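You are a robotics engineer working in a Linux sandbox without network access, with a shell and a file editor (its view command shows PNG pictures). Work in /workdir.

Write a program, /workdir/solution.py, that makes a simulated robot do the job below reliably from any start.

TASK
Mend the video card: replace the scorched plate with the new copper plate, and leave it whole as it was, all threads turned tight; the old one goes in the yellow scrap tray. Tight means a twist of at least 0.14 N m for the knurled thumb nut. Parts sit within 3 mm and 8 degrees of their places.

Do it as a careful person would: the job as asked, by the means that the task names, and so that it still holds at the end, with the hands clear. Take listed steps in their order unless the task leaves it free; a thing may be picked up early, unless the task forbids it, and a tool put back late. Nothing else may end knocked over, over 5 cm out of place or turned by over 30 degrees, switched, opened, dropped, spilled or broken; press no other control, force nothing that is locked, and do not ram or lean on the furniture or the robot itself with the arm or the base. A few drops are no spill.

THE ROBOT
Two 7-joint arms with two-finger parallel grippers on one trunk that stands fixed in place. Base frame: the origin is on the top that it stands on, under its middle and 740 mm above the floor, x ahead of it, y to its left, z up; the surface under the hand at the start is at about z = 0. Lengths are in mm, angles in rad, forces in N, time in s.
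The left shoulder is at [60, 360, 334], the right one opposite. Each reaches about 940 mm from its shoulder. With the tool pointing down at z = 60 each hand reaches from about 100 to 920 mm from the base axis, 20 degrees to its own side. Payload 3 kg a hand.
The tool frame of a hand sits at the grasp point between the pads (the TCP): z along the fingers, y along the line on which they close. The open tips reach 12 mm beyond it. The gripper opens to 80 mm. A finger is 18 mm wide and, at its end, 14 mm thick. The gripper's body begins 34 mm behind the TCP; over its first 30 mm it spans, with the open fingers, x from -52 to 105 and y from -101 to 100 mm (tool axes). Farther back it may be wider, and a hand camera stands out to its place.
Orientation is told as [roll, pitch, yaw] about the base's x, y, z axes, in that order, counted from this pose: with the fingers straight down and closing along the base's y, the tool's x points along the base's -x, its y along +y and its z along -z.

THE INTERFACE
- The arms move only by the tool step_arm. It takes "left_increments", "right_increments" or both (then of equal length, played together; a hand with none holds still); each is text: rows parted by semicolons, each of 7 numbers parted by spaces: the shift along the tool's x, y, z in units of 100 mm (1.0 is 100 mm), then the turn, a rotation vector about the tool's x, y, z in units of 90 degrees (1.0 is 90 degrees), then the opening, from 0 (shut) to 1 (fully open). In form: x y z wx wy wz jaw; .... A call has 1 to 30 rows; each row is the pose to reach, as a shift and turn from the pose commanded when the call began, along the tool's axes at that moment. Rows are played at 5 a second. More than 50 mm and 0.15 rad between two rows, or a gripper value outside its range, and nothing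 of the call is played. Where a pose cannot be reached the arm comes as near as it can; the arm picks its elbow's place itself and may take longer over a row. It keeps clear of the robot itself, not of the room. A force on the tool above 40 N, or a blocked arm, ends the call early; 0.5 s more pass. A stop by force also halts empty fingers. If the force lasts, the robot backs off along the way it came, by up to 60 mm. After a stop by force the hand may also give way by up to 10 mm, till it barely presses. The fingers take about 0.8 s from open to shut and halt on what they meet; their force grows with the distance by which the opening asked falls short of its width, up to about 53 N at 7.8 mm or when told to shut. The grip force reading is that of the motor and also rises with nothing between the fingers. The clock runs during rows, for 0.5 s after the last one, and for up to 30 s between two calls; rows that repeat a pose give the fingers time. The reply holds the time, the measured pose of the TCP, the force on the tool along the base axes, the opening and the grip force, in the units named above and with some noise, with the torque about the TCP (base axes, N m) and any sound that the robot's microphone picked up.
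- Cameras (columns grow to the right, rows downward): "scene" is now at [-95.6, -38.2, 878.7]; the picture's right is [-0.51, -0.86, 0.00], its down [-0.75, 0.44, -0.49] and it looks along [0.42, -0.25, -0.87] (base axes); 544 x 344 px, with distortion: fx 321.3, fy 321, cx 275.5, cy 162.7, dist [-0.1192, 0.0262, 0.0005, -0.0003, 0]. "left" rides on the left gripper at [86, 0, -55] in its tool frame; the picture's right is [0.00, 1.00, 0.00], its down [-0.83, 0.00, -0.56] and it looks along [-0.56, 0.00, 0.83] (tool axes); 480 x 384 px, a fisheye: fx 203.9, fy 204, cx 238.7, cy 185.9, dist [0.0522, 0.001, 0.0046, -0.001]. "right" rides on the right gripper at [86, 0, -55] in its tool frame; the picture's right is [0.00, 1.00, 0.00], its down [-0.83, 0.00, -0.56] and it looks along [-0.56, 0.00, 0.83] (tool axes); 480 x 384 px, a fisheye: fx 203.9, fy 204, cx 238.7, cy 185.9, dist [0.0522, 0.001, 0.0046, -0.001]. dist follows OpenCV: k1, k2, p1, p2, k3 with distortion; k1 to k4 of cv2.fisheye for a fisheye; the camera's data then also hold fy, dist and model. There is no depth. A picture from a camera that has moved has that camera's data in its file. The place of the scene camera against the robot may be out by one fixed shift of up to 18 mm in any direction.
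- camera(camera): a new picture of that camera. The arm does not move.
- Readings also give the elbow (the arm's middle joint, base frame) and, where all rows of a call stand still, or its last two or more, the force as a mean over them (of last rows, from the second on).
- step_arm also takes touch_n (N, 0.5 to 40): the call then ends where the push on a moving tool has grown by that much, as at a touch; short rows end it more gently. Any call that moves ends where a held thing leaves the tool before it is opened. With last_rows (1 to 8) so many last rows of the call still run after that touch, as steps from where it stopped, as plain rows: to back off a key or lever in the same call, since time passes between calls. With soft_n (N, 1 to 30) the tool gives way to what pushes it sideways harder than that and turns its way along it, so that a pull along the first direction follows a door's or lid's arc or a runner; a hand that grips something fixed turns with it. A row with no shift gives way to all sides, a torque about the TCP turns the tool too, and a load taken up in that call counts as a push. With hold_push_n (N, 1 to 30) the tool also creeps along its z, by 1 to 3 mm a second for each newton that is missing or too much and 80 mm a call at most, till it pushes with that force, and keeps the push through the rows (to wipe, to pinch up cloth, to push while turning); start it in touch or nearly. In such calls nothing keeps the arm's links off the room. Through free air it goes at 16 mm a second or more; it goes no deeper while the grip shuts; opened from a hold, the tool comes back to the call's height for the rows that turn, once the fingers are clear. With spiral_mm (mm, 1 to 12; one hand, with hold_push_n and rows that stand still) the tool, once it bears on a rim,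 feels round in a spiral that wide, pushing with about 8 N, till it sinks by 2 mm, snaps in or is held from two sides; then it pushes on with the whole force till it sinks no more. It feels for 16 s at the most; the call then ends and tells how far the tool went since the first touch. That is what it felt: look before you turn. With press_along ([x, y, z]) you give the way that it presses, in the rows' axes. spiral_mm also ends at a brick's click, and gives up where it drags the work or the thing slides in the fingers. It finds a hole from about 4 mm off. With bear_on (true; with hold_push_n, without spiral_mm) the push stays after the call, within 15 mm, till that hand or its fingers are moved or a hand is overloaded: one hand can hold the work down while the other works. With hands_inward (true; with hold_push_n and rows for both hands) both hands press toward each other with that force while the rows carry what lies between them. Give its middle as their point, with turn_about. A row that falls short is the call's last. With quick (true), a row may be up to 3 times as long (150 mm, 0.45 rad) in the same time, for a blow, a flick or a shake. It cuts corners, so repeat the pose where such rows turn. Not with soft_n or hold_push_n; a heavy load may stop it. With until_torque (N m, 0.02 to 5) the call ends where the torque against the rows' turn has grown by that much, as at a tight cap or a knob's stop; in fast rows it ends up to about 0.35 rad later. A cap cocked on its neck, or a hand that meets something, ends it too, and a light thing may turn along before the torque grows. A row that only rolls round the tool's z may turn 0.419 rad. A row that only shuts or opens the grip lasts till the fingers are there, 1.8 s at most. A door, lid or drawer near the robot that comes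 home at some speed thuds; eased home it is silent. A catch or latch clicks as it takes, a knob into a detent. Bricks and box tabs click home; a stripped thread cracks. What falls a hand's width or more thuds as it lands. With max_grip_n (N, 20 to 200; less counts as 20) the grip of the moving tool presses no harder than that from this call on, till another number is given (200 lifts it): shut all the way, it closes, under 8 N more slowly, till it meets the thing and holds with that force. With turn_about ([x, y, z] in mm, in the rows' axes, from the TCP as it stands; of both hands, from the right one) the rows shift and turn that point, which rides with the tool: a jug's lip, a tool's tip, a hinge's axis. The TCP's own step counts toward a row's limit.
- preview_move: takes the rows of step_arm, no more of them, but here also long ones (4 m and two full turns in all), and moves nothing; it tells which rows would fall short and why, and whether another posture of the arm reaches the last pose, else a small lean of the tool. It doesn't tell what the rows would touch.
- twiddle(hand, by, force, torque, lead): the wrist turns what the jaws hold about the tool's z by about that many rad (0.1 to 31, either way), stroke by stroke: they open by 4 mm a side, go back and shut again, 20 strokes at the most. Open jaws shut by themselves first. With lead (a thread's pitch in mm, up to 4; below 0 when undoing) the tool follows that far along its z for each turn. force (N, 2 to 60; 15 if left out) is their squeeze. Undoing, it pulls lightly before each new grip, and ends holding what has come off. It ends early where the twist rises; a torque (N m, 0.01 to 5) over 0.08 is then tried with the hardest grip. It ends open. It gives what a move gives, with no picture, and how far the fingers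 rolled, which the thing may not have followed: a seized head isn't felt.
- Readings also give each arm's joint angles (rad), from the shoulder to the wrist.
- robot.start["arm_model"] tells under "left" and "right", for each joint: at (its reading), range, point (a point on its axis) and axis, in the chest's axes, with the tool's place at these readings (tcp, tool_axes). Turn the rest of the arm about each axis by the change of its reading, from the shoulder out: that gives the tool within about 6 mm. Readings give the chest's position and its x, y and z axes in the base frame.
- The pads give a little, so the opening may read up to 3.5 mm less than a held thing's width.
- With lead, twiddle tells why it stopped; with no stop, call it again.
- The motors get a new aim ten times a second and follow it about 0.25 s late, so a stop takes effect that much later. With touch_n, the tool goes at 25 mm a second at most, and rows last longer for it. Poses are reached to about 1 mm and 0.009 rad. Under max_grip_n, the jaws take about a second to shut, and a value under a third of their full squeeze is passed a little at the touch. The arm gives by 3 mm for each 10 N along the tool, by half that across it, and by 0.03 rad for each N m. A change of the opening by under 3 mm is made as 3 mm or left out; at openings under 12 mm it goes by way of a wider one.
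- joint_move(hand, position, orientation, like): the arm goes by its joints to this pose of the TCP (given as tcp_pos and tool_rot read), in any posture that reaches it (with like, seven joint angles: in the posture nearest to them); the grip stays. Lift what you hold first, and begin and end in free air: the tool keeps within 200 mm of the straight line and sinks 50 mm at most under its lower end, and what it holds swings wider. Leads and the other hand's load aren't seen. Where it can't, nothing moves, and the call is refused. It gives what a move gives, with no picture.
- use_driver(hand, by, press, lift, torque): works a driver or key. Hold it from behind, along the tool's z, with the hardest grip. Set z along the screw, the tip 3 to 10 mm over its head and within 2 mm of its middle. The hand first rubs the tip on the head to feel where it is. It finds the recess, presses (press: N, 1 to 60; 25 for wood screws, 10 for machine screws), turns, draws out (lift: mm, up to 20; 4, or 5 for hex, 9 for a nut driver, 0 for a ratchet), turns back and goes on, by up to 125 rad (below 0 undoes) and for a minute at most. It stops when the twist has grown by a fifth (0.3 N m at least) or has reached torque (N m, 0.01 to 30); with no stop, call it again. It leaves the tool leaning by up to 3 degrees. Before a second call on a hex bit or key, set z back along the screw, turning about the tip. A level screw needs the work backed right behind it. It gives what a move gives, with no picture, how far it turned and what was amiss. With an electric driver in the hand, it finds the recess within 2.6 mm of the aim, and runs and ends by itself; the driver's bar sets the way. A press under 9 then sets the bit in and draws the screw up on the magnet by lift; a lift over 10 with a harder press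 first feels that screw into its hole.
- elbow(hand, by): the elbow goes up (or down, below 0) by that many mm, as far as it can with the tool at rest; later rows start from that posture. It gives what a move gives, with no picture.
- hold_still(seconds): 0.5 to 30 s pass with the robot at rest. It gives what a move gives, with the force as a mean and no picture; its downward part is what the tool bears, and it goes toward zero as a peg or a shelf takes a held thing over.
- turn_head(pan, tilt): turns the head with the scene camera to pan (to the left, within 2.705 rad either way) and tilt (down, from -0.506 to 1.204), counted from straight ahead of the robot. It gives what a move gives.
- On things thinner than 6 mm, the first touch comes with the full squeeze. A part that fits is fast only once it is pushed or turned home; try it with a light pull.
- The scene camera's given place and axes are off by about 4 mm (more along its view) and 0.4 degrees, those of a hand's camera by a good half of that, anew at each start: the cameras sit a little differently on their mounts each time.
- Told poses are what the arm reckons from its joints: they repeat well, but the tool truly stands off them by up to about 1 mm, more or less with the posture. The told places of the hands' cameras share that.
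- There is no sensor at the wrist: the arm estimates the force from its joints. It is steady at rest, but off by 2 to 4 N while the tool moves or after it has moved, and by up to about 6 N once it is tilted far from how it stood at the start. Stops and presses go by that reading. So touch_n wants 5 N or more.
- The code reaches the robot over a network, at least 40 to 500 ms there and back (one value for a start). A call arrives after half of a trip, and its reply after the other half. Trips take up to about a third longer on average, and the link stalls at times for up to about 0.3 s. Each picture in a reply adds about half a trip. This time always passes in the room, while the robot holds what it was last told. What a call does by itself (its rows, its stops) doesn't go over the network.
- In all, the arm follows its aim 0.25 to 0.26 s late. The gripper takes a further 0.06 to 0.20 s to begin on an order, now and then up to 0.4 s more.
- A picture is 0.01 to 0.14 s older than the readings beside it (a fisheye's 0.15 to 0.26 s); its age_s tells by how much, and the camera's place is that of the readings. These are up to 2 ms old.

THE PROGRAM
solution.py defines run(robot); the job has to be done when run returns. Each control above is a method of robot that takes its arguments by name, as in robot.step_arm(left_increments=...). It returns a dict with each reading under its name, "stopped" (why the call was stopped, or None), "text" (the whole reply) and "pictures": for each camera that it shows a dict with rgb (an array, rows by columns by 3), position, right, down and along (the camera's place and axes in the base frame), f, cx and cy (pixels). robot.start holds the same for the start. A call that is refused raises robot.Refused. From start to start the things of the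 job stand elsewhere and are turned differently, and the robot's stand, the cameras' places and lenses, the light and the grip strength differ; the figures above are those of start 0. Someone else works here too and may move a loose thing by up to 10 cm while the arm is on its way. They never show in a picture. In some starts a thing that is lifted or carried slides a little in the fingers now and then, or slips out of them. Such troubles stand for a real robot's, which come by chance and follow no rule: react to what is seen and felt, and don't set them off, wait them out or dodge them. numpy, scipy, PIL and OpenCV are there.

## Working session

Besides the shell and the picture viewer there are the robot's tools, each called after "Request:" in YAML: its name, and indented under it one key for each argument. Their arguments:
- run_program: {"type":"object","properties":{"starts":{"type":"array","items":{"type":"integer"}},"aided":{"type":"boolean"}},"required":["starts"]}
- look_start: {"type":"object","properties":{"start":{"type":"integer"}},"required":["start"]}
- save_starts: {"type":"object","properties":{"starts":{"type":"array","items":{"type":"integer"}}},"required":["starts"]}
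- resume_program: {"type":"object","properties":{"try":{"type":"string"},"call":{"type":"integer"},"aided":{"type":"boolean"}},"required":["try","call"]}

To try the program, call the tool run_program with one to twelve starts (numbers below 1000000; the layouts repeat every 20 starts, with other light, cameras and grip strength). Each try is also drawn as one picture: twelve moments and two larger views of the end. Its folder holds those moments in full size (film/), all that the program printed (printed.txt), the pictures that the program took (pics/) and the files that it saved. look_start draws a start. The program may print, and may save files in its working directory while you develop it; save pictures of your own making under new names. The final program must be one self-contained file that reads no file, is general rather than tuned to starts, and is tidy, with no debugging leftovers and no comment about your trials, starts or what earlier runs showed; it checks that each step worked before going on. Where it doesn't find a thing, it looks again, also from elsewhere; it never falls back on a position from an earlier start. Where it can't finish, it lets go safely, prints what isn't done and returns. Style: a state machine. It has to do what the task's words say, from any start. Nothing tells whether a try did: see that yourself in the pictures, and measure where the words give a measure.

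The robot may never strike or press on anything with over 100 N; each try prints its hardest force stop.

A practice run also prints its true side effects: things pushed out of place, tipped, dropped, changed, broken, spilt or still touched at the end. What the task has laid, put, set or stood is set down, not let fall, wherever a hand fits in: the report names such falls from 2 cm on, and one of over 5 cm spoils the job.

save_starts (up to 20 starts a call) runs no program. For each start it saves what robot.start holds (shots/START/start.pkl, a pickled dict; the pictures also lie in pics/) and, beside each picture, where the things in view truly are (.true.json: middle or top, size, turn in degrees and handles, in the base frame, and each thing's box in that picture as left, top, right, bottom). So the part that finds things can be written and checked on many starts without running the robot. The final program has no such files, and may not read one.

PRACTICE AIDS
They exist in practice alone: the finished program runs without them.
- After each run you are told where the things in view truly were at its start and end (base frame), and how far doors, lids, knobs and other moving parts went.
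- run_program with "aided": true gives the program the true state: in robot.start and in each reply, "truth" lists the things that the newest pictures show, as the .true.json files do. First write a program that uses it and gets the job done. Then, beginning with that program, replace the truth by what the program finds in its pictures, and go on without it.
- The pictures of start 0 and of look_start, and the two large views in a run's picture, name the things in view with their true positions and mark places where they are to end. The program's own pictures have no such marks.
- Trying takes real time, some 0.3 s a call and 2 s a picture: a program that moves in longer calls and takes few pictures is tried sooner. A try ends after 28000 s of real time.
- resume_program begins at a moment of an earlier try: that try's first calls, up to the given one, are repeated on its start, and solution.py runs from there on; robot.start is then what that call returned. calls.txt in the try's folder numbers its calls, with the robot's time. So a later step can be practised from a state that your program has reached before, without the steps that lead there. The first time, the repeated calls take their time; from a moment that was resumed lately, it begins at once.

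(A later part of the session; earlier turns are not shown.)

Request:
run_program:
  starts: [100,111,118,104,106,105,107,119,116,102,113,109]
  aided: true

```text
start 100: the program ran to its end; ended at 1292 s after 523 calls; force stops 0; side effects: none; picture: runs/032_start100/film.png
truly, at the start (base frame, mm): copper plate middle [193.0, -496.0, 16.0], turned -67.0 degrees; wide heat sink middle [245.0, -280.0, 30.0], turned -90.0 degrees; card fan middle [245.0, -247.0, 42.0], turned -90.0 degrees; card fan middle [245.0, -313.0, 42.0], turned -90.0 degrees; fan shroud middle [245.0, -280.0, 37.0], turned -90.0 degrees; knurled thumb nut middle [245.0, -194.0, 64.0], turned -90.0 degrees; knurled thumb nut middle [245.0, -366.0, 64.0], turned -90.0 degrees; yellow scrap tray top [366.0, -568.0, 4.0], turned 90.0 degrees; video card leaflet middle [575.0, -270.0, 133.0], turned -100.0 degrees; yellow scrap tray middle [366.0, -568.0, 12.0], turned -90.0 degrees; plate holder middle [209.0, -532.0, 7.0], turned -67.0 degrees; white keycap middle [339.0, 192.0, 6.0], turned -83.0 degrees; yellow keycap middle [341.0, 241.0, 6.0], turned -84.0 degrees; red keycap middle [285.0, 189.0, 6.0], turned -94.0 degrees
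truly, at the end (base frame, mm): copper plate middle [193.0, -496.0, 16.0], turned -67.0 degrees; wide heat sink middle [245.0, -280.0, 30.0], turned -90.0 degrees; card fan middle [245.0, -247.0, 42.0], turned -90.0 degrees; card fan middle [245.0, -313.0, 42.0], turned -90.0 degrees; fan shroud middle [245.0, -280.0, 37.0], turned -90.0 degrees; knurled thumb nut middle [245.0, -194.0, 64.0], turned -152.0 degrees; knurled thumb nut middle [245.0, -366.0, 64.0], turned -118.0 degrees; yellow scrap tray top [366.0, -568.0, 4.0], turned 90.0 degrees
Trouble at "take the thumb nuts off": the first nut slipped out of the fingers.
Trouble at "put the thumb nuts back": the arm found no way.
The first nut is tight with 0.27 N m.
Trouble at "take the thumb nuts off": the second nut slipped out of the fingers.
Trouble at "put the thumb nuts back": the second nut slid in the fingers.
The second nut is tight with 0.21 N m.
The card is mended.
end t1292 calls 523

start 111: the program ran to its end; ended at 1471 s after 561 calls; force stops 0; side effects: none; picture: runs/032_start111/film.png
truly, at the start (base frame, mm): copper plate middle [142.0, -541.0, 16.0], turned -72.0 degrees; wide heat sink middle [245.0, -380.0, 30.0], turned -90.0 degrees; card fan middle [245.0, -347.0, 42.0], turned -90.0 degrees; card fan middle [245.0, -413.0, 42.0], turned -90.0 degrees; fan shroud middle [245.0, -380.0, 37.0], turned -90.0 degrees; knurled thumb nut middle [245.0, -294.0, 64.0], turned -90.0 degrees; knurled thumb nut middle [245.0, -466.0, 64.0], turned -90.0 degrees; yellow scrap tray top [366.0, -668.0, 4.0], turned 90.0 degrees; plate holder middle [154.0, -578.0, 7.0], turned -72.0 degrees; video card leaflet middle [530.0, -334.0, 133.0], turned -79.0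 degrees; white keycap middle [339.0, 92.0, 6.0], turned -83.0 degrees; yellow scrap tray middle [366.0, -668.0, 12.0], turned -90.0 degrees; yellow keycap middle [341.0, 141.0, 6.0], turned -84.0 degrees; red keycap middle [285.0, 89.0, 6.0], turned -94.0 degrees
truly, at the end (base frame, mm): copper plate middle [142.0, -541.0, 16.0], turned -72.0 degrees; wide heat sink middle [245.0, -380.0, 30.0], turned -90.0 degrees; card fan middle [245.0, -347.0, 42.0], turned -90.0 degrees; card fan middle [245.0, -413.0, 42.0], turned -90.0 degrees; fan shroud middle [245.0, -380.0, 37.0], turned -90.0 degrees; knurled thumb nut middle [259.0, -653.0, 9.0], turned 150.0 degrees; knurled thumb nut middle [245.0, -466.0, 64.0], turned 104.0 degrees; yellow scrap tray top [366.0, -668.0, 4.0], turned 90.0 degrees
Trouble at "take the thumb nuts off": the first nut slipped out of the fingers.
Trouble at "put the thumb nuts back": the arm found no way.
The first nut is tight with 0.35 N m.
Trouble at "take the thumb nuts off": the second nut slipped out of the fingers.
Trouble at "put the thumb nuts back": the arm found no way.
Trouble at "put things right after a trouble": the second nut is not where it was.
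Trouble at "put the thumb nuts back": the arm found no way.
Trouble at "put the thumb nuts back": the arm found no way.
Trouble at "put the thumb nuts back": the arm found no way.
Trouble at "put the thumb nuts back": the second nut slid in the fingers.
Not done: put the thumb nuts back; turn the thumb nuts tight; check the card.
end t1471 calls 561

start 118: the program ran to its end; ended at 593 s after 241 calls; force stops 0; side effects: none; picture: runs/032_start118/film.png
truly, at the start (base frame, mm): copper plate middle [179.0, -531.0, 16.0], turned -99.0 degrees; wide heat sink middle [245.0, -330.0, 30.0], turned -90.0 degrees; card fan middle [245.0, -297.0, 42.0], turned -90.0 degrees; card fan middle [245.0, -363.0, 42.0], turned -90.0 degrees; fan shroud middle [245.0, -330.0, 37.0], turned -90.0 degrees; knurled thumb nut middle [245.0, -244.0, 64.0], turned -90.0 degrees; knurled thumb nut middle [245.0, -416.0, 64.0], turned -90.0 degrees; yellow scrap tray top [366.0, -618.0, 4.0], turned 90.0 degrees; video card leaflet middle [457.0, -316.0, 133.0], turned -77.0 degrees; yellow scrap tray middle [366.0, -618.0, 12.0], turned -90.0 degrees; white keycap middle [339.0, 142.0, 6.0], turned -83.0 degrees; plate holder middle [173.0, -570.0, 7.0], turned -99.0 degrees; yellow keycap middle [341.0, 191.0, 6.0], turned -84.0 degrees
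truly, at the end (base frame, mm): copper plate middle [179.0, -531.0, 16.0], turned -99.0 degrees; wide heat sink middle [246.0, -330.0, 30.0], turned -90.0 degrees; card fan middle [245.0, -297.0, 42.0], turned -90.0 degrees; card fan middle [246.0, -363.0, 42.0], turned -90.0 degrees; fan shroud middle [246.0, -330.0, 37.0], turned -90.0 degrees; knurled thumb nut middle [245.0, -244.0, 64.0], turned -90.0 degrees; knurled thumb nut middle [-7.0, -626.0, 9.0], turned -30.0 degrees; yellow scrap tray top [366.0, -618.0, 4.0], turned 90.0 degrees
Trouble at "take the thumb nuts off": the first nut slipped out of the fingers.
Trouble at "put the thumb nuts back": the first nut slid in the fingers.
Trouble at "put the thumb nuts back": the first nut slid in the fingers.
Trouble at "put the thumb nuts back": the first nut slid in the fingers.
Trouble at "put the thumb nuts back": the first nut slid in the fingers.
Trouble at "put the thumb nuts back": the first nut is not where it was.
Trouble at "put the thumb nuts back": the first nut is not where it was.
Not done: put the thumb nuts back; turn the thumb nuts tight; check the card.
end t593 calls 241

start 104: the program ran to its end; ended at 1356 s after 582 calls; force stops 0; side effects: none; picture: runs/032_start104/film.png
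truly, at the start (base frame, mm): copper plate middle [104.0, 174.0, 16.0], turned -163.0 degrees; wide heat sink middle [258.0, 194.0, 30.0], turned -135.0 degrees; card fan middle [281.0, 218.0, 42.0], turned -135.0 degrees; card fan middle [235.0, 171.0, 42.0], turned -135.0 degrees; fan shroud middle [258.0, 194.0, 37.0], turned -135.0 degrees; knurled thumb nut middle [319.0, 255.0, 64.0], turned -135.0 degrees; knurled thumb nut middle [197.0, 134.0, 64.0], turned -135.0 degrees; yellow scrap tray top [140.0, -95.0, 4.0], turned 45.0 degrees; video card leaflet middle [454.0, 43.0, 133.0], turned -154.0 degrees; green keycap middle [584.0, 533.0, 6.0], turned -49.0 degrees; purple keycap middle [621.0, 574.0, 6.0], turned -135.0 degrees; red keycap middle [618.0, 498.0, 6.0], turned -139.0 degrees; orange keycap middle [657.0, 534.0, 6.0], turned -49.0 degrees; black keycap middle [659.0, 606.0, 6.0], turned -140.0 degrees; white keycap middle [659.0, 462.0, 6.0], turned -128.0 degrees; blue keycap middle [694.0, 571.0, 6.0], turned -137.0 degrees
truly, at the end (base frame, mm): copper plate middle [104.0, 174.0, 16.0], turned -163.0 degrees; wide heat sink middle [258.0, 195.0, 30.0], turned -135.0 degrees; card fan middle [282.0, 218.0, 42.0], turned -135.0 degrees; card fan middle [235.0, 171.0, 42.0], turned -135.0 degrees; fan shroud middle [258.0, 195.0, 37.0], turned -135.0 degrees; knurled thumb nut middle [319.0, 255.0, 64.0], turned -133.0 degrees; knurled thumb nut middle [197.0, 134.0, 64.0], turned 130.0 degrees; yellow scrap tray top [140.0, -95.0, 4.0], turned 45.0 degrees
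Trouble at "take the thumb nuts off": the first nut slipped out of the fingers.
Trouble at "put the thumb nuts back": the first nut slipped out of the fingers.
The first nut is tight with 0.40 N m.
Trouble at "take the thumb nuts off": the second nut slipped out of the fingers.
Trouble at "put the thumb nuts back": the second nut slipped out of the fingers.
The second nut is tight with 0.38 N m.
Trouble at "take the thumb nuts off": the first nut slipped out of the fingers.
Trouble at "put the thumb nuts back": the first nut slipped out of the fingers.
Trouble at "put the thumb nuts back": the first nut slid in the fingers.
The first nut is tight with 0.31 N m.
The card is mended.
end t1356 calls 582

start 106: the program ran to its end; ended at 1495 s after 608 calls; force stops 2, the hardest at 48 N; side effects: none; picture: runs/032_start106/film.png
truly, at the start (base frame, mm): copper plate middle [77.0, 213.0, 16.0], turned -127.0 degrees; wide heat sink middle [258.0, 194.0, 30.0], turned -135.0 degrees; card fan middle [281.0, 218.0, 42.0], turned -135.0 degrees; card fan middle [235.0, 171.0, 42.0], turned -135.0 degrees; fan shroud middle [258.0, 194.0, 37.0], turned -135.0 degrees; knurled thumb nut middle [319.0, 255.0, 64.0], turned -135.0 degrees; knurled thumb nut middle [197.0, 134.0, 64.0], turned -135.0 degrees; yellow scrap tray top [140.0, -95.0, 4.0], turned 45.0 degrees; video card leaflet middle [465.0, 48.0, 133.0], turned -136.0 degrees; green keycap middle [584.0, 533.0, 6.0], turned -49.0 degrees; red keycap middle [618.0, 498.0, 6.0], turned -139.0 degrees; purple keycap middle [621.0, 574.0, 6.0], turned -135.0 degrees; white keycap middle [659.0, 462.0, 6.0], turned -128.0 degrees; orange keycap middle [657.0, 534.0, 6.0], turned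 -49.0 degrees; black keycap middle [659.0, 606.0, 6.0], turned -140.0 degrees; yellow keycap middle [694.0, 494.0, 6.0], turned -129.0 degrees
truly, at the end (base frame, mm): copper plate middle [77.0, 213.0, 16.0], turned -127.0 degrees; wide heat sink middle [258.0, 195.0, 30.0], turned -135.0 degrees; card fan middle [282.0, 218.0, 42.0], turned -135.0 degrees; card fan middle [235.0, 171.0, 42.0], turned -135.0 degrees; fan shroud middle [258.0, 195.0, 37.0], turned -135.0 degrees; knurled thumb nut middle [319.0, 255.0, 64.0], turned -29.0 degrees; knurled thumb nut middle [197.0, 134.0, 64.0], turned 172.0 degrees; yellow scrap tray top [140.0, -95.0, 4.0], turned 45.0 degrees
Trouble at "take the thumb nuts off": the first nut slipped out of the fingers.
Trouble at "put the thumb nuts back": the first nut slipped out of the fingers.
The first nut is tight with 0.18 N m.
Trouble at "take the thumb nuts off": the second nut slipped out of the fingers.
Trouble at "put the thumb nuts back": the second nut slipped out of the fingers.
Trouble at "put the thumb nuts back": the arm found no way.
Trouble at "put the thumb nuts back": the arm found no way.
Trouble at "put things right after a trouble": the second nut is not where it was.
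Trouble at "put the thumb nuts back": the arm found no way.
The second nut is tight with 0.24 N m.
The card is mended.
end t1495 calls 608

start 105: the program ran to its end; ended at 1375 s after 518 calls; force stops 0; side effects: none; picture: runs/032_start105/film.png
truly, at the start (base frame, mm): copper plate middle [92.0, -108.0, 16.0], turned -87.0 degrees; wide heat sink middle [195.0, 70.0, 30.0], turned -90.0 degrees; card fan middle [195.0, 103.0, 42.0], turned -90.0 degrees; card fan middle [195.0, 37.0, 42.0], turned -90.0 degrees; fan shroud middle [195.0, 70.0, 37.0], turned -90.0 degrees; knurled thumb nut middle [195.0, 156.0, 64.0], turned -90.0 degrees; knurled thumb nut middle [195.0, -16.0, 64.0], turned -90.0 degrees; yellow scrap tray top [316.0, -218.0, 4.0], turned 90.0 degrees; video card leaflet middle [548.0, 100.0, 133.0], turned -81.0 degrees; yellow scrap tray middle [316.0, -218.0, 12.0], turned -90.0 degrees; screen care kit leaflet middle [901.0, 60.0, 133.0], turned 90.0 degrees
truly, at the end (base frame, mm): copper plate middle [92.0, -108.0, 16.0], turned -87.0 degrees; wide heat sink middle [195.0, 70.0, 30.0], turned -90.0 degrees; card fan middle [195.0, 103.0, 42.0], turned -90.0 degrees; card fan middle [195.0, 37.0, 42.0], turned -90.0 degrees; fan shroud middle [195.0, 70.0, 37.0], turned -90.0 degrees; knurled thumb nut middle [195.0, 156.0, 64.0], turned -36.0 degrees; knurled thumb nut middle [195.0, -16.0, 64.0], turned -5.0 degrees; yellow scrap tray top [316.0, -218.0, 4.0], turned 90.0 degrees; shortcut keypad middle [195.0, 770.0, 15.0], turned -90.0 degrees
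Trouble at "take the thumb nuts off": the first nut slipped out of the fingers.
Trouble at "put the thumb nuts back": the first nut slipped out of the fingers.
Trouble at "put the thumb nuts back": the arm found no way.
Trouble at "put the thumb nuts back": the arm found no way.
Trouble at "put things right after a trouble": the first nut is not where it was.
Trouble at "put the thumb nuts back": the first nut slid in the fingers.
The first nut is tight with 0.27 N m.
Trouble at "take the thumb nuts off": the second nut slipped out of the fingers.
Trouble at "put the thumb nuts back": the second nut slipped out of the fingers.
Trouble at "put the thumb nuts back": the second nut slid in the fingers.
The second nut is tight with 0.30 N m.
The card is mended.
end t1374 calls 518

start 107: the program ran to its end; ended at 516 s after 207 calls; force stops 0; side effects: none; picture: runs/032_start107/film.png
truly, at the start (base frame, mm): copper plate middle [172.0, -136.0, 16.0], turned -95.0 degrees; wide heat sink middle [195.0, 70.0, 30.0], turned -90.0 degrees; card fan middle [195.0, 103.0, 42.0], turned -90.0 degrees; card fan middle [195.0, 37.0, 42.0], turned -90.0 degrees; fan shroud middle [195.0, 70.0, 37.0], turned -90.0 degrees; knurled thumb nut middle [195.0, 156.0, 64.0], turned -90.0 degrees; knurled thumb nut middle [195.0, -16.0, 64.0], turned -90.0 degrees; yellow scrap tray top [316.0, -218.0, 4.0], turned 90.0 degrees; video card leaflet middle [541.0, 123.0, 133.0], turned -77.0 degrees; yellow scrap tray middle [316.0, -218.0, 12.0], turned -90.0 degrees
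truly, at the end (base frame, mm): copper plate middle [172.0, -136.0, 16.0], turned -95.0 degrees; wide heat sink middle [195.0, 70.0, 30.0], turned -90.0 degrees; card fan middle [195.0, 103.0, 42.0], turned -90.0 degrees; card fan middle [195.0, 37.0, 42.0], turned -90.0 degrees; fan shroud middle [195.0, 70.0, 37.0], turned -90.0 degrees; knurled thumb nut middle [195.0, 156.0, 64.0], turned -90.0 degrees; knurled thumb nut middle [233.0, -111.0, 9.0], turned -7.0 degrees; yellow scrap tray top [316.0, -218.0, 4.0], turned 90.0 degrees; shortcut keypad middle [195.0, 770.0, 15.0], turned -90.0 degrees
Trouble at "take the thumb nuts off": the first nut slipped out of the fingers.
Trouble at "put the thumb nuts back": the fingers met something at the first nut.
Trouble at "put the thumb nuts back": the fingers met something at the first nut.
Trouble at "put the thumb nuts back": the fingers met something at the first nut.
Trouble at "put the thumb nuts back": the fingers met something at the first nut.
Trouble at "put the thumb nuts back": the fingers met something at the first nut.
Trouble at "put the thumb nuts back": the arm found no way.
Not done: put the thumb nuts back; turn the thumb nuts tight; check the card.
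end t516 calls 207

start 119: the program ran to its end; ended at 756 s after 302 calls; force stops 0; side effects: none; picture: runs/032_start119/film.png
truly, at the start (base frame, mm): copper plate middle [113.0, -136.0, 16.0], turned -91.0 degrees; wide heat sink middle [195.0, -30.0, 30.0], turned -90.0 degrees; card fan middle [195.0, 3.0, 42.0], turned -90.0 degrees; card fan middle [195.0, -63.0, 42.0], turned -90.0 degrees; fan shroud middle [195.0, -30.0, 37.0], turned -90.0 degrees; knurled thumb nut middle [195.0, 56.0, 64.0], turned -90.0 degrees; knurled thumb nut middle [195.0, -116.0, 64.0], turned -90.0 degrees; yellow scrap tray top [316.0, -318.0, 4.0], turned 90.0 degrees; video card leaflet middle [551.0, -3.0, 133.0], turned -96.0 degrees; screen care kit leaflet middle [901.0, -40.0, 133.0], turned 90.0 degrees; yellow scrap tray middle [316.0, -318.0, 12.0], turned -90.0 degrees
truly, at the end (base frame, mm): copper plate middle [113.0, -136.0, 16.0], turned -91.0 degrees; wide heat sink middle [195.0, -30.0, 30.0], turned -90.0 degrees; card fan middle [195.0, 3.0, 42.0], turned -90.0 degrees; card fan middle [196.0, -63.0, 42.0], turned -90.0 degrees; fan shroud middle [195.0, -30.0, 38.0], turned -90.0 degrees; knurled thumb nut middle [195.0, 56.0, 64.0], turned -90.0 degrees; knurled thumb nut middle [266.0, -246.0, 9.0], turned -82.0 degrees; yellow scrap tray top [309.0, -307.0, 4.0], turned 91.0 degrees; shortcut keypad middle [195.0, 670.0, 15.0], turned -90.0 degrees
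Trouble at "take the thumb nuts off": the first nut slipped out of the fingers.
Trouble at "put the thumb nuts back": the first nut slipped out of the fingers.
Trouble at "put the thumb nuts back": the arm found no way.
Trouble at "put the thumb nuts back": the fingers met something at the first nut.
Trouble at "put the thumb nuts back": the hand did not get to its place.
Trouble at "put the thumb nuts back": the first nut is not where it was.
Trouble at "put the thumb nuts back": the hand did not get to its place.
Not done: put the thumb nuts back; turn the thumb nuts tight; check the card.
end t756 calls 302

start 116: the program ran to its end; ended at 1501 s after 712 calls; force stops 3, the hardest at 61 N; side effects: none; picture: runs/032_start116/film.png
truly, at the start (base frame, mm): copper plate middle [278.0, 55.0, 16.0], turned 20.0 degrees; wide heat sink middle [95.0, -124.0, 30.0], turned 45.0 degrees; card fan middle [72.0, -147.0, 42.0], turned 45.0 degrees; card fan middle [119.0, -100.0, 42.0], turned 45.0 degrees; fan shroud middle [95.0, -124.0, 37.0], turned 45.0 degrees; knurled thumb nut middle [35.0, -185.0, 64.0], turned 45.0 degrees; knurled thumb nut middle [156.0, -63.0, 64.0], turned 45.0 degrees; yellow scrap tray top [214.0, 166.0, 4.0], turned -135.0 degrees; plate holder middle [314.0, 68.0, 7.0], turned 20.0 degrees
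truly, at the end (base frame, mm): copper plate middle [278.0, 55.0, 16.0], turned 20.0 degrees; wide heat sink middle [96.0, -124.0, 30.0], turned 45.0 degrees; card fan middle [72.0, -147.0, 42.0], turned 45.0 degrees; card fan middle [119.0, -101.0, 42.0], turned 45.0 degrees; fan shroud middle [96.0, -124.0, 37.0], turned 45.0 degrees; knurled thumb nut middle [35.0, -185.0, 64.0], turned -48.0 degrees; knurled thumb nut middle [156.0, -63.0, 64.0], turned -79.0 degrees; yellow scrap tray top [214.0, 166.0, 4.0], turned -135.0 degrees; plate holder middle [314.0, 68.0, 7.0], turned 20.0 degrees; yellow scrap tray middle [214.0, 166.0, 12.0], turned 45.0 degrees
Trouble at "take the thumb nuts off": the first nut slipped out of the fingers.
Trouble at "put the thumb nuts back": the first nut slipped out of the fingers.
The first nut is tight with 0.25 N m.
Trouble at "undo the thumb nuts": the arm found no way.
Trouble at "take the thumb nuts off": the second nut slipped out of the fingers.
Trouble at "put the thumb nuts back": the second nut slipped out of the fingers.
The second nut is tight with 0.23 N m.
n hops):
           ~~~~~~~~^^^^^^^^
  File "solution.py", line 691, in hop
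    self.take(self.robot.joint_move(hand=self.hand, position=tool[:3, 3].tolist(),
              ~~~~~~~~~~~~~~~~~~~~~^^^^^^^^^^^^^^^^^^^^^^^^^^^^^^^^^^^^^^^^^^^^^^^
                                    orientation=angles.tolist(), like=joints.tolist()))
                                    ^^^^^^^^^^^^^^^^^^^^^^^^^^^^^^^^^^^^^^^^^^^^^^^^^^
  File "solution.py", line 2103, in call
    if self.clock > TIME_CAP: raise SystemError('time cap')
                              ^^^^^^^^^^^^^^^^^^^^^^^^^^^^^
SystemError: time cap

end t1501 calls 713

start 102: the program ran to its end; ended at 1083 s after 419 calls; force stops 0; side effects: none; picture: runs/032_start102/film.png
truly, at the start (base frame, mm): copper plate middle [218.0, -487.0, 16.0], turned -87.0 degrees; wide heat sink middle [245.0, -280.0, 30.0], turned -90.0 degrees; card fan middle [245.0, -247.0, 42.0], turned -90.0 degrees; card fan middle [245.0, -313.0, 42.0], turned -90.0 degrees; fan shroud middle [245.0, -280.0, 37.0], turned -90.0 degrees; knurled thumb nut middle [245.0, -194.0, 64.0], turned -90.0 degrees; knurled thumb nut middle [245.0, -366.0, 64.0], turned -90.0 degrees; yellow scrap tray top [366.0, -568.0, 4.0], turned 90.0 degrees; video card leaflet middle [576.0, -216.0, 133.0], turned -107.0 degrees; yellow scrap tray middle [366.0, -568.0, 12.0], turned -90.0 degrees; white keycap middle [339.0, 192.0, 6.0], turned -83.0 degrees; plate holder middle [219.0, -526.0, 7.0], turned -87.0 degrees; red keycap middle [285.0, 189.0, 6.0], turned -94.0 degrees; yellow keycap middle [341.0, 241.0, 6.0], turned -84.0 degrees; green keycap middle [235.0, 190.0, 6.0], turned -4.0 degrees; orange keycap middle [287.0, 242.0, 6.0], turned -4.0 degrees
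truly, at the end (base frame, mm): copper plate middle [218.0, -487.0, 16.0], turned -87.0 degrees; wide heat sink middle [245.0, -280.0, 30.0], turned -90.0 degrees; card fan middle [245.0, -247.0, 42.0], turned -90.0 degrees; card fan middle [245.0, -313.0, 42.0], turned -90.0 degrees; fan shroud middle [245.0, -280.0, 37.0], turned -90.0 degrees; knurled thumb nut middle [245.0, -194.0, 64.0], turned -90.0 degrees; knurled thumb nut middle [245.0, -366.0, 64.0], turned 104.0 degrees; yellow scrap tray top [366.0, -568.0, 4.0], turned 90.0 degrees
Trouble at "take the thumb nuts off": the first nut slipped out of the fingers.
Trouble at "put the thumb nuts back": the first nut slipped out of the fingers.
Trouble at "put the thumb nuts back": the first nut slipped out of the fingers.
Trouble at "put the thumb nuts back": the first nut slid in the fingers.
The first nut is tight with 0.29 N m.
The card is mended.
end t1083 calls 419

start 113: the program ran to its end; ended at 685 s after 304 calls; force stops 0; side effects: none; picture: runs/032_start113/film.png
truly, at the start (base frame, mm): copper plate middle [145.0, -585.0, 16.0], turned -118.0 degrees; wide heat sink middle [245.0, -380.0, 30.0], turned -90.0 degrees; card fan middle [245.0, -347.0, 42.0], turned -90.0 degrees; card fan middle [245.0, -413.0, 42.0], turned -90.0 degrees; fan shroud middle [245.0, -380.0, 37.0], turned -90.0 degrees; knurled thumb nut middle [245.0, -294.0, 64.0], turned -90.0 degrees; knurled thumb nut middle [245.0, -466.0, 64.0], turned -90.0 degrees; yellow scrap tray top [366.0, -668.0, 4.0], turned 90.0 degrees; video card leaflet middle [442.0, -350.0, 133.0], turned -76.0 degrees; plate holder middle [127.0, -620.0, 7.0], turned -118.0 degrees; white keycap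 middle [339.0, 92.0, 6.0], turned -83.0 degrees
truly, at the end (base frame, mm): copper plate middle [145.0, -585.0, 16.0], turned -118.0 degrees; wide heat sink middle [246.0, -380.0, 30.0], turned -90.0 degrees; card fan middle [245.0, -347.0, 42.0], turned -90.0 degrees; card fan middle [246.0, -413.0, 42.0], turned -90.0 degrees; fan shroud middle [246.0, -380.0, 37.0], turned -90.0 degrees; knurled thumb nut middle [245.0, -294.0, 64.0], turned -90.0 degrees; knurled thumb nut middle [260.0, -574.0, 9.0], turned -120.0 degrees; yellow scrap tray top [367.0, -668.0, 4.0], turned 90.0 degrees
Trouble at "take the thumb nuts off": the first nut slipped out of the fingers.
Trouble at "put the thumb nuts back": the arm found no way.
Trouble at "put the thumb nuts back": the first nut is not where it was.
Trouble at "put the thumb nuts back": the first nut slipped out of the fingers.
Trouble at "put the thumb nuts back": the arm found no way.
Trouble at "put the thumb nuts back": the arm found no way.
Trouble at "put the thumb nuts back": the first nut slid in the fingers.
Not done: put the thumb nuts back; turn the thumb nuts tight; check the card.
end t685 calls 304

start 109: the program ran to its end; ended at 1321 s after 530 calls; force stops 0; side effects: none; picture: runs/032_start109/film.png
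truly, at the start (base frame, mm): copper plate middle [96.0, 203.0, 16.0], turned -118.0 degrees; wide heat sink middle [258.0, 194.0, 30.0], turned -135.0 degrees; card fan middle [281.0, 218.0, 42.0], turned -135.0 degrees; card fan middle [235.0, 171.0, 42.0], turned -135.0 degrees; fan shroud middle [258.0, 194.0, 37.0], turned -135.0 degrees; knurled thumb nut middle [319.0, 255.0, 64.0], turned -135.0 degrees; knurled thumb nut middle [197.0, 134.0, 64.0], turned -135.0 degrees; yellow scrap tray top [140.0, -95.0, 4.0], turned 45.0 degrees; video card leaflet middle [493.0, 64.0, 133.0], turned -127.0 degrees; green keycap middle [584.0, 533.0, 6.0], turned -49.0 degrees; red keycap middle [618.0, 498.0, 6.0], turned -139.0 degrees; purple keycap middle [621.0, 574.0, 6.0], turned -135.0 degrees
truly, at the end (base frame, mm): copper plate middle [96.0, 203.0, 16.0], turned -118.0 degrees; wide heat sink middle [258.0, 195.0, 30.0], turned -135.0 degrees; card fan middle [281.0, 218.0, 42.0], turned -135.0 degrees; card fan middle [234.0, 172.0, 42.0], turned -135.0 degrees; fan shroud middle [258.0, 195.0, 37.0], turned -135.0 degrees; knurled thumb nut middle [319.0, 255.0, 64.0], turned -104.0 degrees; knurled thumb nut middle [197.0, 134.0, 64.0], turned 168.0 degrees; yellow scrap tray top [140.0, -95.0, 4.0], turned 45.0 degrees
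Trouble at "take the thumb nuts off": the first nut slipped out of the fingers.
Trouble at "take the thumb nuts off": the arm found no way.
The first nut is tight with 0.33 N m.
Trouble at "take the thumb nuts off": the second nut slipped out of the fingers.
Trouble at "put the thumb nuts back": the second nut slipped out of the fingers.
Trouble at "put the thumb nuts back": the arm found no way.
Trouble at "put the thumb nuts back": the second nut is not where it was.
Trouble at "put the thumb nuts back": the arm found no way.
Trouble at "put the thumb nuts back": the arm found no way.
The second nut is tight with 0.27 N m.
The card is mended.
end t1321 calls 530
```

```bash
cd /workdir; cat tmp/d15.txt; for r in 118 107 119; do echo "#### $r"; grep -n "^==\|slide\|PRINT\|insert\|plans\|preview" runs/032_start$r/trace.txt | cut -c1-170 | tail -n +8; done
```

```text
15 right SURVEY F- hops 24 slack 1 12s {'right': -3.8, 'left': -4.7} low views 3 
15 right UNDO_NUT0 F- hops 4 slack 9 3s stroke -0.8 tilt 0.25 
15 right PARK_NUT0 F- hops 0 slack 9 12s [  75. -105.   30.]
15 right UNDO_NUT1 F- hops 3 slack -2 44s stroke -1.6 tilt 0.00 
15 right PARK_NUT1 F- hops 0 slack 1 2s [-270.   30.   90.]
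15 right PARK_COOLER F- hops 4 slack 2 55s [-180.  105.    0.]
15 right PARK_COOLER F- hops 5 slack 3 39s [ 240. -240.    0.]
15 right SCRAP_OLD_PLATE n hops 12 slack 11 18s HIGH 
15 right FIT_NEW_PLATE F- hops 5 slack 2 8s 
15 right SEAT_COOLER F- hops 12 slack 6 6s HIGH 
15 right SEAT_COOLER F- hops 11 slack 2 41s HIGH 
15 right SET_NUT1 F- hops 5 slack 6 6s 
{'right': array([ 0.57, -0.1 ,  1.4 ,  2.8 , -2.86, -0.38, -0.65]), 'left': array([-1.2 , -0.15,  0.  ,  1.9 ,  0.  ,  1.8 , -0.8 ])}
#### 118
133:  plans 39 5.2s [ 1.79  0.45 -1.41  2.68 -2.6  -0.53  1.47] slack 0.5
134:  plans 20 3.2s [ 1.79  0.37 -1.4   2.7  -2.74 -0.48  1.59] slack 0.5
135:  plans 9 0.8s [ 1.93 -0.37 -1.93  2.79  2.35 -0.57  0.51] slack 9.0
136:PRINT practice drop at row 2 of 11
138:PRINT Trouble at "take the thumb nuts off": the first nut slipped out of the fingers.
139:== RECOVER first nut right t331
141:  plans 192 0.1s [ 0.73 -0.18 -1.12  2.73  2.81 -0.52 -0.61] slack 2.5
474:== SET_NUT first nut right t363
475:  plans 11 4.1s [ 0.6   0.66 -1.52  2.68  0.93  1.43 -0.17] slack 0.8
490:  slide 2.66 [ -8.42   0.    11.47   0.   138.95   0.  ]
491:PRINT Trouble at "put the thumb nuts back": the first nut slid in the fingers.
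492:== RECOVER first nut right t411
493:  plans 3 0.1s [ 0.32  0.68 -1.19  2.62  1.    1.35 -0.25] slack 71.3
501:== SET_NUT first nut right t425
502:  plans 45 3.9s [-0.06  0.72 -1.43  2.61  0.65  1.34 -0.57] slack 4.2
513:  slide 2.89 [ -5.5    0.     9.26   0.   138.79   0.  ]
514:PRINT Trouble at "put the thumb nuts back": the first nut slid in the fingers.
515:== RECOVER first nut right t440
516:  plans 3 0.1s [-0.26  0.82 -1.16  2.55  0.77  1.28 -0.63] slack 67.7
524:== SET_NUT first nut right t452
525:  plans 69 3.6s [-0.09  0.47 -1.41  2.64  0.43  1.21 -0.41] slack 9.0
536:  slide 3.33 [ -6.14   0.     8.73   0.   138.66   0.  ]
537:PRINT Trouble at "put the thumb nuts back": the first nut slid in the fingers.
538:== RECOVER first nut right t467
539:  plans 3 0.1s [-0.43  0.59 -1.03  2.58  0.56  1.13 -0.47] slack 53.4
547:== SET_NUT first nut right t479
548:  plans 6 4.0s [-0.28  0.47 -1.38  2.63  0.34  1.16 -0.49] slack 4.2
559:  slide 3.20 [ -5.83   0.     9.31   0.   138.96   0.  ]
560:PRINT Trouble at "put the thumb nuts back": the first nut slid in the fingers.
561:== RECOVER first nut right t494
562:  plans 3 0.1s [-0.56  0.62 -1.04  2.57  0.47  1.09 -0.57] slack 38.7
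570:== SET_NUT first nut right t506
571:  plans 23 4.7s [-0.07  0.58 -1.65  2.77  0.77  1.08 -3.53] slack 9.0
578:PRINT Trouble at "put the thumb nuts back": the first nut is not where it was.
579:== RECOVER first nut right t520
581:  plans 43 0.0s [ 0.32  0.74 -1.86  2.89  1.06  0.84  1.71] slack 20.7
825:== SET_NUT first nut right t548
826:  plans 54 3.8s [-0.07  0.61 -1.64  2.77  0.8   1.11 -3.53] slack 9.0
831:PRINT Trouble at "put the thumb nuts back": the first nut is not where it was.
838:PRINT Not done: put the thumb nuts back; turn the thumb nuts tight; check the card.
#### 107
82:  plans 62 0.9s [ 1.08 -0.13  0.07  2.89 -0.11  0.52 -0.33] slack 21.9
83:  plans 56 1.5s [-0.06 -0.68  1.49  2.87  1.18  0.74  1.91] slack 9.0
84:  plans 3 0.1s [ 1.18  0.11  0.04  2.73 -0.01  0.3   1.89] slack 29.7
85:PRINT practice drop at row 4 of 13
87:PRINT Trouble at "take the thumb nuts off": the first nut slipped out of the fingers.
88:== RECOVER first nut left t143
90:  plans 72 0.0s [ 1.01  0.09  0.11  2.5  -0.02  0.55  1.63] slack 81.0
399:== SET_NUT first nut left t160
400:  plans 287 3.4s [ 0.57  0.3   0.72  2.54  0.86 -0.02 -1.33] slack 1.9
409:PRINT Trouble at "put the thumb nuts back": the fingers met something at the first nut.
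410:== RECOVER first nut left t200
412:  plans 72 0.0s [ 0.5   0.22  0.7   2.39 -0.25  0.6  -0.29] slack 111.9
719:== SET_NUT first nut left t223
720:  plans 218 3.1s [ 0.3   0.37  0.76  2.6  -0.39 -0.06 -0.33] slack 5.0
729:PRINT Trouble at "put the thumb nuts back": the fingers met something at the first nut.
730:== RECOVER first nut left t265
732:  plans 72 0.0s [ 0.3   0.27  0.89  2.38 -0.36  0.62 -1.21] slack 112.3
1039:== SET_NUT first nut left t287
1040:  plans 224 3.1s [ 0.3   0.36  0.76  2.6  -0.38 -0.06 -0.33] slack 4.1
1049:PRINT Trouble at "put the thumb nuts back": the fingers met something at the first nut.
1050:== RECOVER first nut left t328
1052:  plans 72 0.0s [ 0.31  0.27  0.89  2.38 -0.36  0.62  0.79] slack 88.1
1358:== SET_NUT first nut left t348
1359:  plans 208 2.6s [ 0.29  0.37  0.76  2.6  -0.39 -0.06 -0.33] slack 5.6
1368:PRINT Trouble at "put the thumb nuts back": the fingers met something at the first nut.
1369:== RECOVER first nut left t390
1371:  plans 72 0.0s [ 0.32  0.26  0.88  2.38 -0.35  0.62 -0.21] slack 112.4
1678:== SET_NUT first nut left t413
1679:  plans 182 2.3s [ 0.3   0.36  0.76  2.6  -0.38 -0.06 -0.33] slack 2.8
1688:PRINT Trouble at "put the thumb nuts back": the fingers met something at the first nut.
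1689:== RECOVER first nut left t454
1691:  plans 72 0.0s [ 0.31  0.26  0.88  2.38 -0.36  0.62 -1.21] slack 112.1
1998:== SET_NUT first nut left t477
1999:  plans 0 0.3s
2000:  plans 0 0.3s
2001:PRINT Trouble at "put the thumb nuts back": the arm found no way.
2007:PRINT Not done: put the thumb nuts back; turn the thumb nuts tight; check the card.
#### 119
84:  plans 70 1.1s [-0.23 -0.41  1.58  2.74  0.63  0.66 -0.81] slack 13.0
85:  plans 34 1.0s [ 0.8  -0.08  0.4   2.86  0.09  0.35 -0.45] slack 14.1
86:  plans 9 0.4s [ 0.06  0.44  1.23  2.66  2.2  -0.52 -2.19] slack 9.0
87:PRINT practice drop at row 9 of 13
89:PRINT Trouble at "take the thumb nuts off": the first nut slipped out of the fingers.
90:== RECOVER first nut right t163
92:  plans 72 0.0s [-0.5  -1.04  1.37  2.91  1.25  1.1  -1.69] slack 16.5
362:== SET_NUT first nut right t191
363:  plans 641 5.4s [-0.45 -0.77  1.45  2.94  1.26  0.81  1.39] slack 9.0
374:  slide 0.83 [ -0.21   0.    -8.   155.79 -89.94  -0.31]
375:  plans 8 0.3s [-0.83 -0.62  1.89  2.87  1.48  0.59  1.22] slack 9.0
376:PRINT practice drop at row 8 of 11
378:PRINT Trouble at "put the thumb nuts back": the first nut slipped out of the fingers.
379:== RECOVER first nut right t237
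381:  plans 100 0.1s [ 0.08 -0.81  1.3   2.9   1.1   0.9   0.95] slack 19.4
721:  plans 72 0.0s [ 0.15 -1.24  0.75  2.79  0.7   1.51 -2.09] slack 41.9
1032:  plans 163 0.1s [-0.51 -1.16  1.38  2.95  1.3   1.2  -0.09] slack 7.5
1291:== SET_NUT first nut right t366
1292:  plans 0 0.1s
1293:  plans 0 0.1s
1294:PRINT Trouble at "put the thumb nuts back": the arm found no way.
1295:== RECOVER first nut right t366
1296:  plans 159 0.1s [-1.37  0.18  1.96  2.71  2.8  -0.52  0.55] slack 2.4
1566:  plans 72 0.0s [-0.97  0.61  2.29  2.48 -0.5   1.15 -3.29] slack 64.0
1586:  plans 72 0.0s [-0.88 -0.09  2.15  2.68  0.18  0.42  1.23] slack 50.7
1601:== SET_NUT first nut left t527
1602:  plans 65 2.7s [0.39 0.88 0.82 1.76 0.09 0.85 1.31] slack 26.7
1614:PRINT Trouble at "put the thumb nuts back": the fingers met something at the first nut.
1615:== RECOVER first nut left t548
1617:  plans 54 0.0s [ 0.54  0.7   0.8   1.8  -0.62  0.91  1.95] slack 17.0
1869:== SET_NUT first nut left t569
1870:  plans 103 2.7s [0.48 0.81 0.72 1.76 0.14 0.85 1.27] slack 16.5
1883:PRINT Trouble at "put the thumb nuts back": the hand did not get to its place.
1884:== RECOVER first nut left t619
1886:  plans 65 0.0s [ 0.64  0.64  0.67  1.81 -0.51  0.87  0.87] slack 23.0
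2143:== SET_NUT first nut left t640
2144:  plans 113 2.6s [ 0.41  0.87  0.86  1.76 -0.28  0.89 -1.69] slack 16.8
2149:PRINT Trouble at "put the thumb nuts back": the first nut is not where it was.
2150:== RECOVER first nut left t676
2152:  plans 72 0.0s [ 0.48  0.72  0.87  1.82 -0.68  0.93 -1.33] slack 28.5
2424:== SET_NUT first nut left t698
2425:  plans 103 2.6s [ 0.35  1.    0.92  1.65 -0.12  1.04  1.27] slack 9.0
2435:PRINT Trouble at "put the thumb nuts back": the hand did not get to its place.
2443:PRINT Not done: put the thumb nuts back; turn the thumb nuts tight; check the card.
```

```bash
cd /workdir; sed -n '470,513p;570,579p' runs/032_start118/trace.txt | cut -c1-260; cat dev/rl.py
```

```text
  fit LYING_NUT 4 [ 223.66 -529.74   73.29   -3.87   29.78  167.95] q0.24 moved [ 1.47  2.98 -3.76  2.55  4.35 -0.17]
  fit LYING_NUT 4 [ 224.59 -529.88   75.03   -2.42    6.38  171.81] q0.26 moved [ 0.53  4.05  0.24 21.27  1.67  2.25]
  fit LYING_NUT 4 [ 224.44 -529.93   74.79   -1.19    9.21  171.65] q0.26 moved [  0.9    4.02  -1.05   5.82 -10.12   2.51]
  fit LYING_NUT 4 [ 223.95 -529.71   73.7     2.06   29.12  167.68] q0.29 moved [ 0.71  3.88 -2.49 19.62 11.68 -1.89]
== SET_NUT first nut right t363
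  plans 11 4.1s [ 0.6   0.66 -1.52  2.68  0.93  1.43 -0.17] slack 0.8
   #141 t394 r joint_move  [299.2, -561.9, 143.2] [-0.04, -0.269, -0.211] F [-2.1, -0.4, 0.5] Mz -0.03 w 79.9 [ 0.74 -0.23 -1.34  2.66  2.62 -0.31 -3.07] dev 0.06 
   #142 t396 r joint_move  [338.2, -653.9, 139.3] [-0.005, -0.569, -0.513] F [0.4, -1.1, 1.8] Mz -0.08 w 79.9 [ 0.64  0.01 -1.33  2.65  2.25  0.12 -2.4 ] dev 0.05 
   #143 t398 r joint_move  [368.9, -668.0, 136.3] [0.394, -0.508, -0.829] F [-2.1, 0.4, -1.2] Mz -0.07 w 79.9 [ 0.64  0.2  -1.41  2.66  1.79  0.55 -1.65] dev 0.02 
   #144 t400 r joint_move  [342.5, -621.9, 114.7] [0.53, 0.042, -1.044] F [-0.1, -1.3, 0.0] Mz -0.04 w 79.9 [ 0.62  0.4  -1.47  2.67  1.35  0.96 -0.9 ] dev 0.04 
   #145 t402 r joint_move  [247.7, -556.6, 115.5] [0.004, 0.681, -1.595] F [-1.2, 2.0, 2.1] Mz -0.11 w 79.9 [ 0.6   0.62 -1.52  2.68  0.91  1.4  -0.15] dev 0.04 
   #147 t404 r rows5  [248.4, -556.3, 50.5] [0.0, 0.684, -1.599] F [-0.4, -1.0, 2.0] Mz 0.01 w 37.8 [ 0.33  0.7  -1.18  2.63  1.06  1.31 -0.25]  
   #148 picture 15 nut [245.0, -244.0, 64.0] y-90.0 t0; nut [248.0, -549.0, 9.0] y0.0 t90
  fit LYING_NUT 1 [ 248.35 -554.58    9.25   -0.     -0.    -90.18] q1.00 moved [ 0.63  0.2  -0.   -0.   -0.    1.48]
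   #149 t405 r rows1  [247.9, -557.1, 38.9] [0.0, 0.705, -1.574] F [-0.7, -0.5, 1.8] Mz -0.04 w 37.8 [ 0.27  0.73 -1.11  2.61  1.07  1.32 -0.28]  
   #150 t407 r rows6 {'touch_n': 7} [248.2, -556.8, 21.1] [0.0, 0.716, -1.574] F [-1.0, 1.2, 2.7] Mz 0.08 w 37.8 [ 0.21  0.78 -1.04  2.58  1.1   1.32 -0.31]  
   #151 t409 r rows3 {'max_grip_n': 200} [248.2, -556.8, 21.0] [0.0, 0.716, -1.574] F [-0.8, 1.6, 2.6] Mz 0.06 w 17.6 [ 0.21  0.78 -1.04  2.58  1.1   1.32 -0.31]  
   #152 t411 r rows9 {'touch_n': 14, 'max_grip_n': 200} [248.0, -557.0, 59.9] [0.0, 0.716, -1.574] F [-0.5, 0.4, 2.7] Mz -0.07 w 17.6 [ 0.32  0.68 -1.19  2.62  1.    1.35 -0.25]  
   #153 picture 16 nut [245.0, -244.0, 64.0] y-90.0 t0; nut [248.0, -550.0, 48.0] y0.0 t90
  fit LYING_NUT 1 [ 248.   -555.82   45.71   -0.02   -0.02  -90.18] q0.92 moved [ 1.05  0.   -2.44 -0.   -0.03  0.  ]
  slide 2.66 [ -8.42   0.    11.47   0.   138.95   0.  ]
PRINT Trouble at "put the thumb nuts back": the first nut slid in the fingers.
== RECOVER first nut right t411
  plans 3 0.1s [ 0.32  0.68 -1.19  2.62  1.    1.35 -0.25] slack 71.3
   #155 t416 r rows15  [49.8, -632.2, 61.2] [0.0, 0.716, -1.574] F [0.8, 0.4, 1.9] Mz 0.02 w 17.6 [-0.2   0.87 -1.21  2.56  0.79  1.32 -0.67]  
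   #156 t418 r rows6 {'touch_n': 6} [49.5, -632.1, 33.2] [0.0, 0.718, -1.575] F [0.0, -0.2, 0.1] Mz -0.07 w 17.6 [-0.28  0.9  -1.11  2.53  0.85  1.27 -0.69]  
   #157 t420 r rows11 {'touch_n': 6} [50.3, -633.0, 21.1] [0.0, 0.716, -1.574] F [0.5, -0.1, 1.7] Mz 0.09 w 17.6 [-0.3   0.92 -1.06  2.52  0.87  1.25 -0.69]  stopped in row 8 (right hand): the force on the tool changed by as much as was asked; the commanded po
   #158 t422 r rows3  [50.3, -632.9, 21.0] [0.0, 0.716, -1.574] F [0.0, 0.2, 1.3] Mz 0.11 w 37.7 [-0.3   0.92 -1.06  2.52  0.87  1.25 -0.69]  
   #159 t425 r rows12  [49.9, -632.5, 114.9] [-0.002, 0.681, -1.573] F [-1.1, -0.7, 2.7] Mz -0.04 w 37.7 [-0.03  0.79 -1.44  2.61  0.68  1.37 -0.63]  
   #160 picture 17 nut [245.0, -244.0, 64.0] y-90.0 t0; nut [50.0, -625.0, 9.0] y0.0 t90
  fit LYING_NUT 1 [  50.03 -630.43    9.25   -0.     -0.    -92.33] q0.81 moved [-1.39 -0.28 -0.   -0.   -0.   -2.15]
== SET_NUT first nut right t425
  plans 45 3.9s [-0.06  0.72 -1.43  2.61  0.65  1.34 -0.57] slack 4.2
   #161 t430 r joint_move  [49.6, -632.4, 114.8] [-0.004, 0.681, -1.614] F [-1.1, -0.8, 2.6] Mz -0.1 w 37.7 [-0.05  0.75 -1.44  2.61  0.67  1.36 -0.58] dev 0.03 
   #163 t432 r rows6  [49.9, -632.6, 46.1] [-0.004, 0.686, -1.611] F [-0.2, 0.8, 2.0] Mz 0.14 w 37.7 [-0.26  0.83 -1.15  2.57  0.81  1.24 -0.64]  
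   #164 picture 18 nut [245.0, -244.0, 64.0] y-90.0 t0; nut [50.0, -625.0, 9.0] y0.0 t90
  fit LYING_NUT 1 [  50.41 -631.36    9.25   -0.     -0.    -91.85] q0.86 moved [ 0.91  0.41 -0.    0.   -0.    0.48]
   #165 t434 r rows1  [50.1, -633.9, 33.9] [-0.005, 0.7, -1.604] F [0.4, 0.3, 1.6] Mz 0.08 w 37.7 [-0.3   0.85 -1.09  2.54  0.82  1.23 -0.64]  
   #166 t436 r rows6 {'touch_n': 7} [50.0, -633.9, 17.0] [0.003, 0.721, -1.599] F [0.1, -0.8, 2.2] Mz 0.2 w 37.7 [-0.36  0.89 -1.03  2.51  0.85  1.23 -0.66]  
   #167 t438 r rows3 {'max_grip_n': 200} [50.1, -633.8, 17.0] [0.003, 0.719, -1.599] F [-0.2, -0.5, 2.5] Mz 0.17 w 17.6 [-0.36  0.89 -1.03  2.51  0.85  1.23 -0.66]  
   #168 t440 r rows9 {'touch_n': 14, 'max_grip_n': 200} [50.3, -633.8, 55.1] [0.003, 0.719, -1.599] F [0.4, 0.0, 1.2] Mz -0.01 w 17.6 [-0.26  0.82 -1.16  2.55  0.77  1.28 -0.63]  
   #169 picture 19 nut [245.0, -244.0, 64.0] y-90.0 t0; nut [50.0, -625.0, 48.0] y-3.0 t90
  fit LYING_NUT 1 [  50.38 -631.84   44.51    0.09   -0.11  -91.75] q1.00 moved [ 0.48 -0.01 -2.84  0.   -0.01 -0.02]
  slide 2.89 [ -5.5    0.     9.26   0.   138.79   0.  ]
== SET_NUT first nut right t506
  plans 23 4.7s [-0.07  0.58 -1.65  2.77  0.77  1.08 -3.53] slack 9.0
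   #209 t513 r joint_move  [-8.4, -630.3, 110.9] [0.537, 0.29, -0.962] F [1.0, -1.2, 1.4] Mz 0.22 w 37.7 [-0.33  0.44 -1.46  2.67  0.58  1.17 -1.31] dev 0.04 
   #210 t516 r joint_move  [-7.8, -629.8, 110.8] [0.459, -0.246, -0.045] F [-1.2, 0.1, 1.3] Mz -0.1 w 37.7 [-0.19  0.48 -1.57  2.72  0.65  1.1  -2.4 ] dev 0.05 
   #211 t518 r joint_move  [-8.5, -631.9, 114.9] [-0.002, -0.421, 1.07] F [0.4, -1.0, 0.5] Mz -0.01 w 37.7 [-0.05  0.53 -1.67  2.77  0.73  1.05 -3.49] dev 0.06 
   #213 t520 r rows6  [-9.1, -631.5, 45.8] [0.0, -0.421, 1.067] F [-0.9, 0.0, 1.4] Mz 0.08 w 37.7 [-0.59  0.43 -1.09  2.75  0.77  0.79 -3.5 ]  
   #214 picture 27 nut [245.0, -244.0, 64.0] y-90.0 t0; nut [-7.0, -626.0, 9.0] y-30.0 t90
  fit LYING_NUT 1 [  -6.06 -626.97    9.25   -0.     -0.   -121.56] q0.14 moved [-4.31  0.15 -0.   -0.   -0.   -2.9 ]
PRINT Trouble at "put the thumb nuts back": the first nut is not where it was.
== RECOVER first nut right t520
exec(open('/workdir/dev/vlib.py').read())
def views(run):
    out=[]; W={}
    for l in pickle.load(open(f'/workdir/runs/{run}/log.pkl','rb')):
        if l['cam']!='scene' and l['tool'][2,3]>250: W.setdefault(l['cam'],[]).append(white_of(l['pic']))
        v=View(l['pic'],np.zeros(6) if l['shift'] is None else l['shift'],l['tool'],l['width'] or 80,l['white'] if l.get('white') is not None else np.median(W.get(l['cam'],[np.ones(3)]),0)); v.raw=l['pic']['rgb']; v.truth=l['truth']; v.state=l['state']; v.n=l['n']; out.append(v)
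    return out
def tagged(v,i,sc=1):
    im=cv2.resize(v.raw[:,:,::-1],None,fx=sc,fy=sc,interpolation=cv2.INTER_CUBIC); cv2.putText(im,'%d %s'%(i,v.state),(5,20),0,0.6,(0,255,255),1); return im
if __name__=='__main__' and len(sys.argv)>2 and sys.argv[0].endswith('rl.py'):
    V=views(sys.argv[1]); idx=eval(sys.argv[2]); sc=float(sys.argv[3]) if len(sys.argv)>3 else 1
    sheet([tagged(V[i],i,sc) for i in idx],int(sys.argv[4]) if len(sys.argv)>4 else 4)
```

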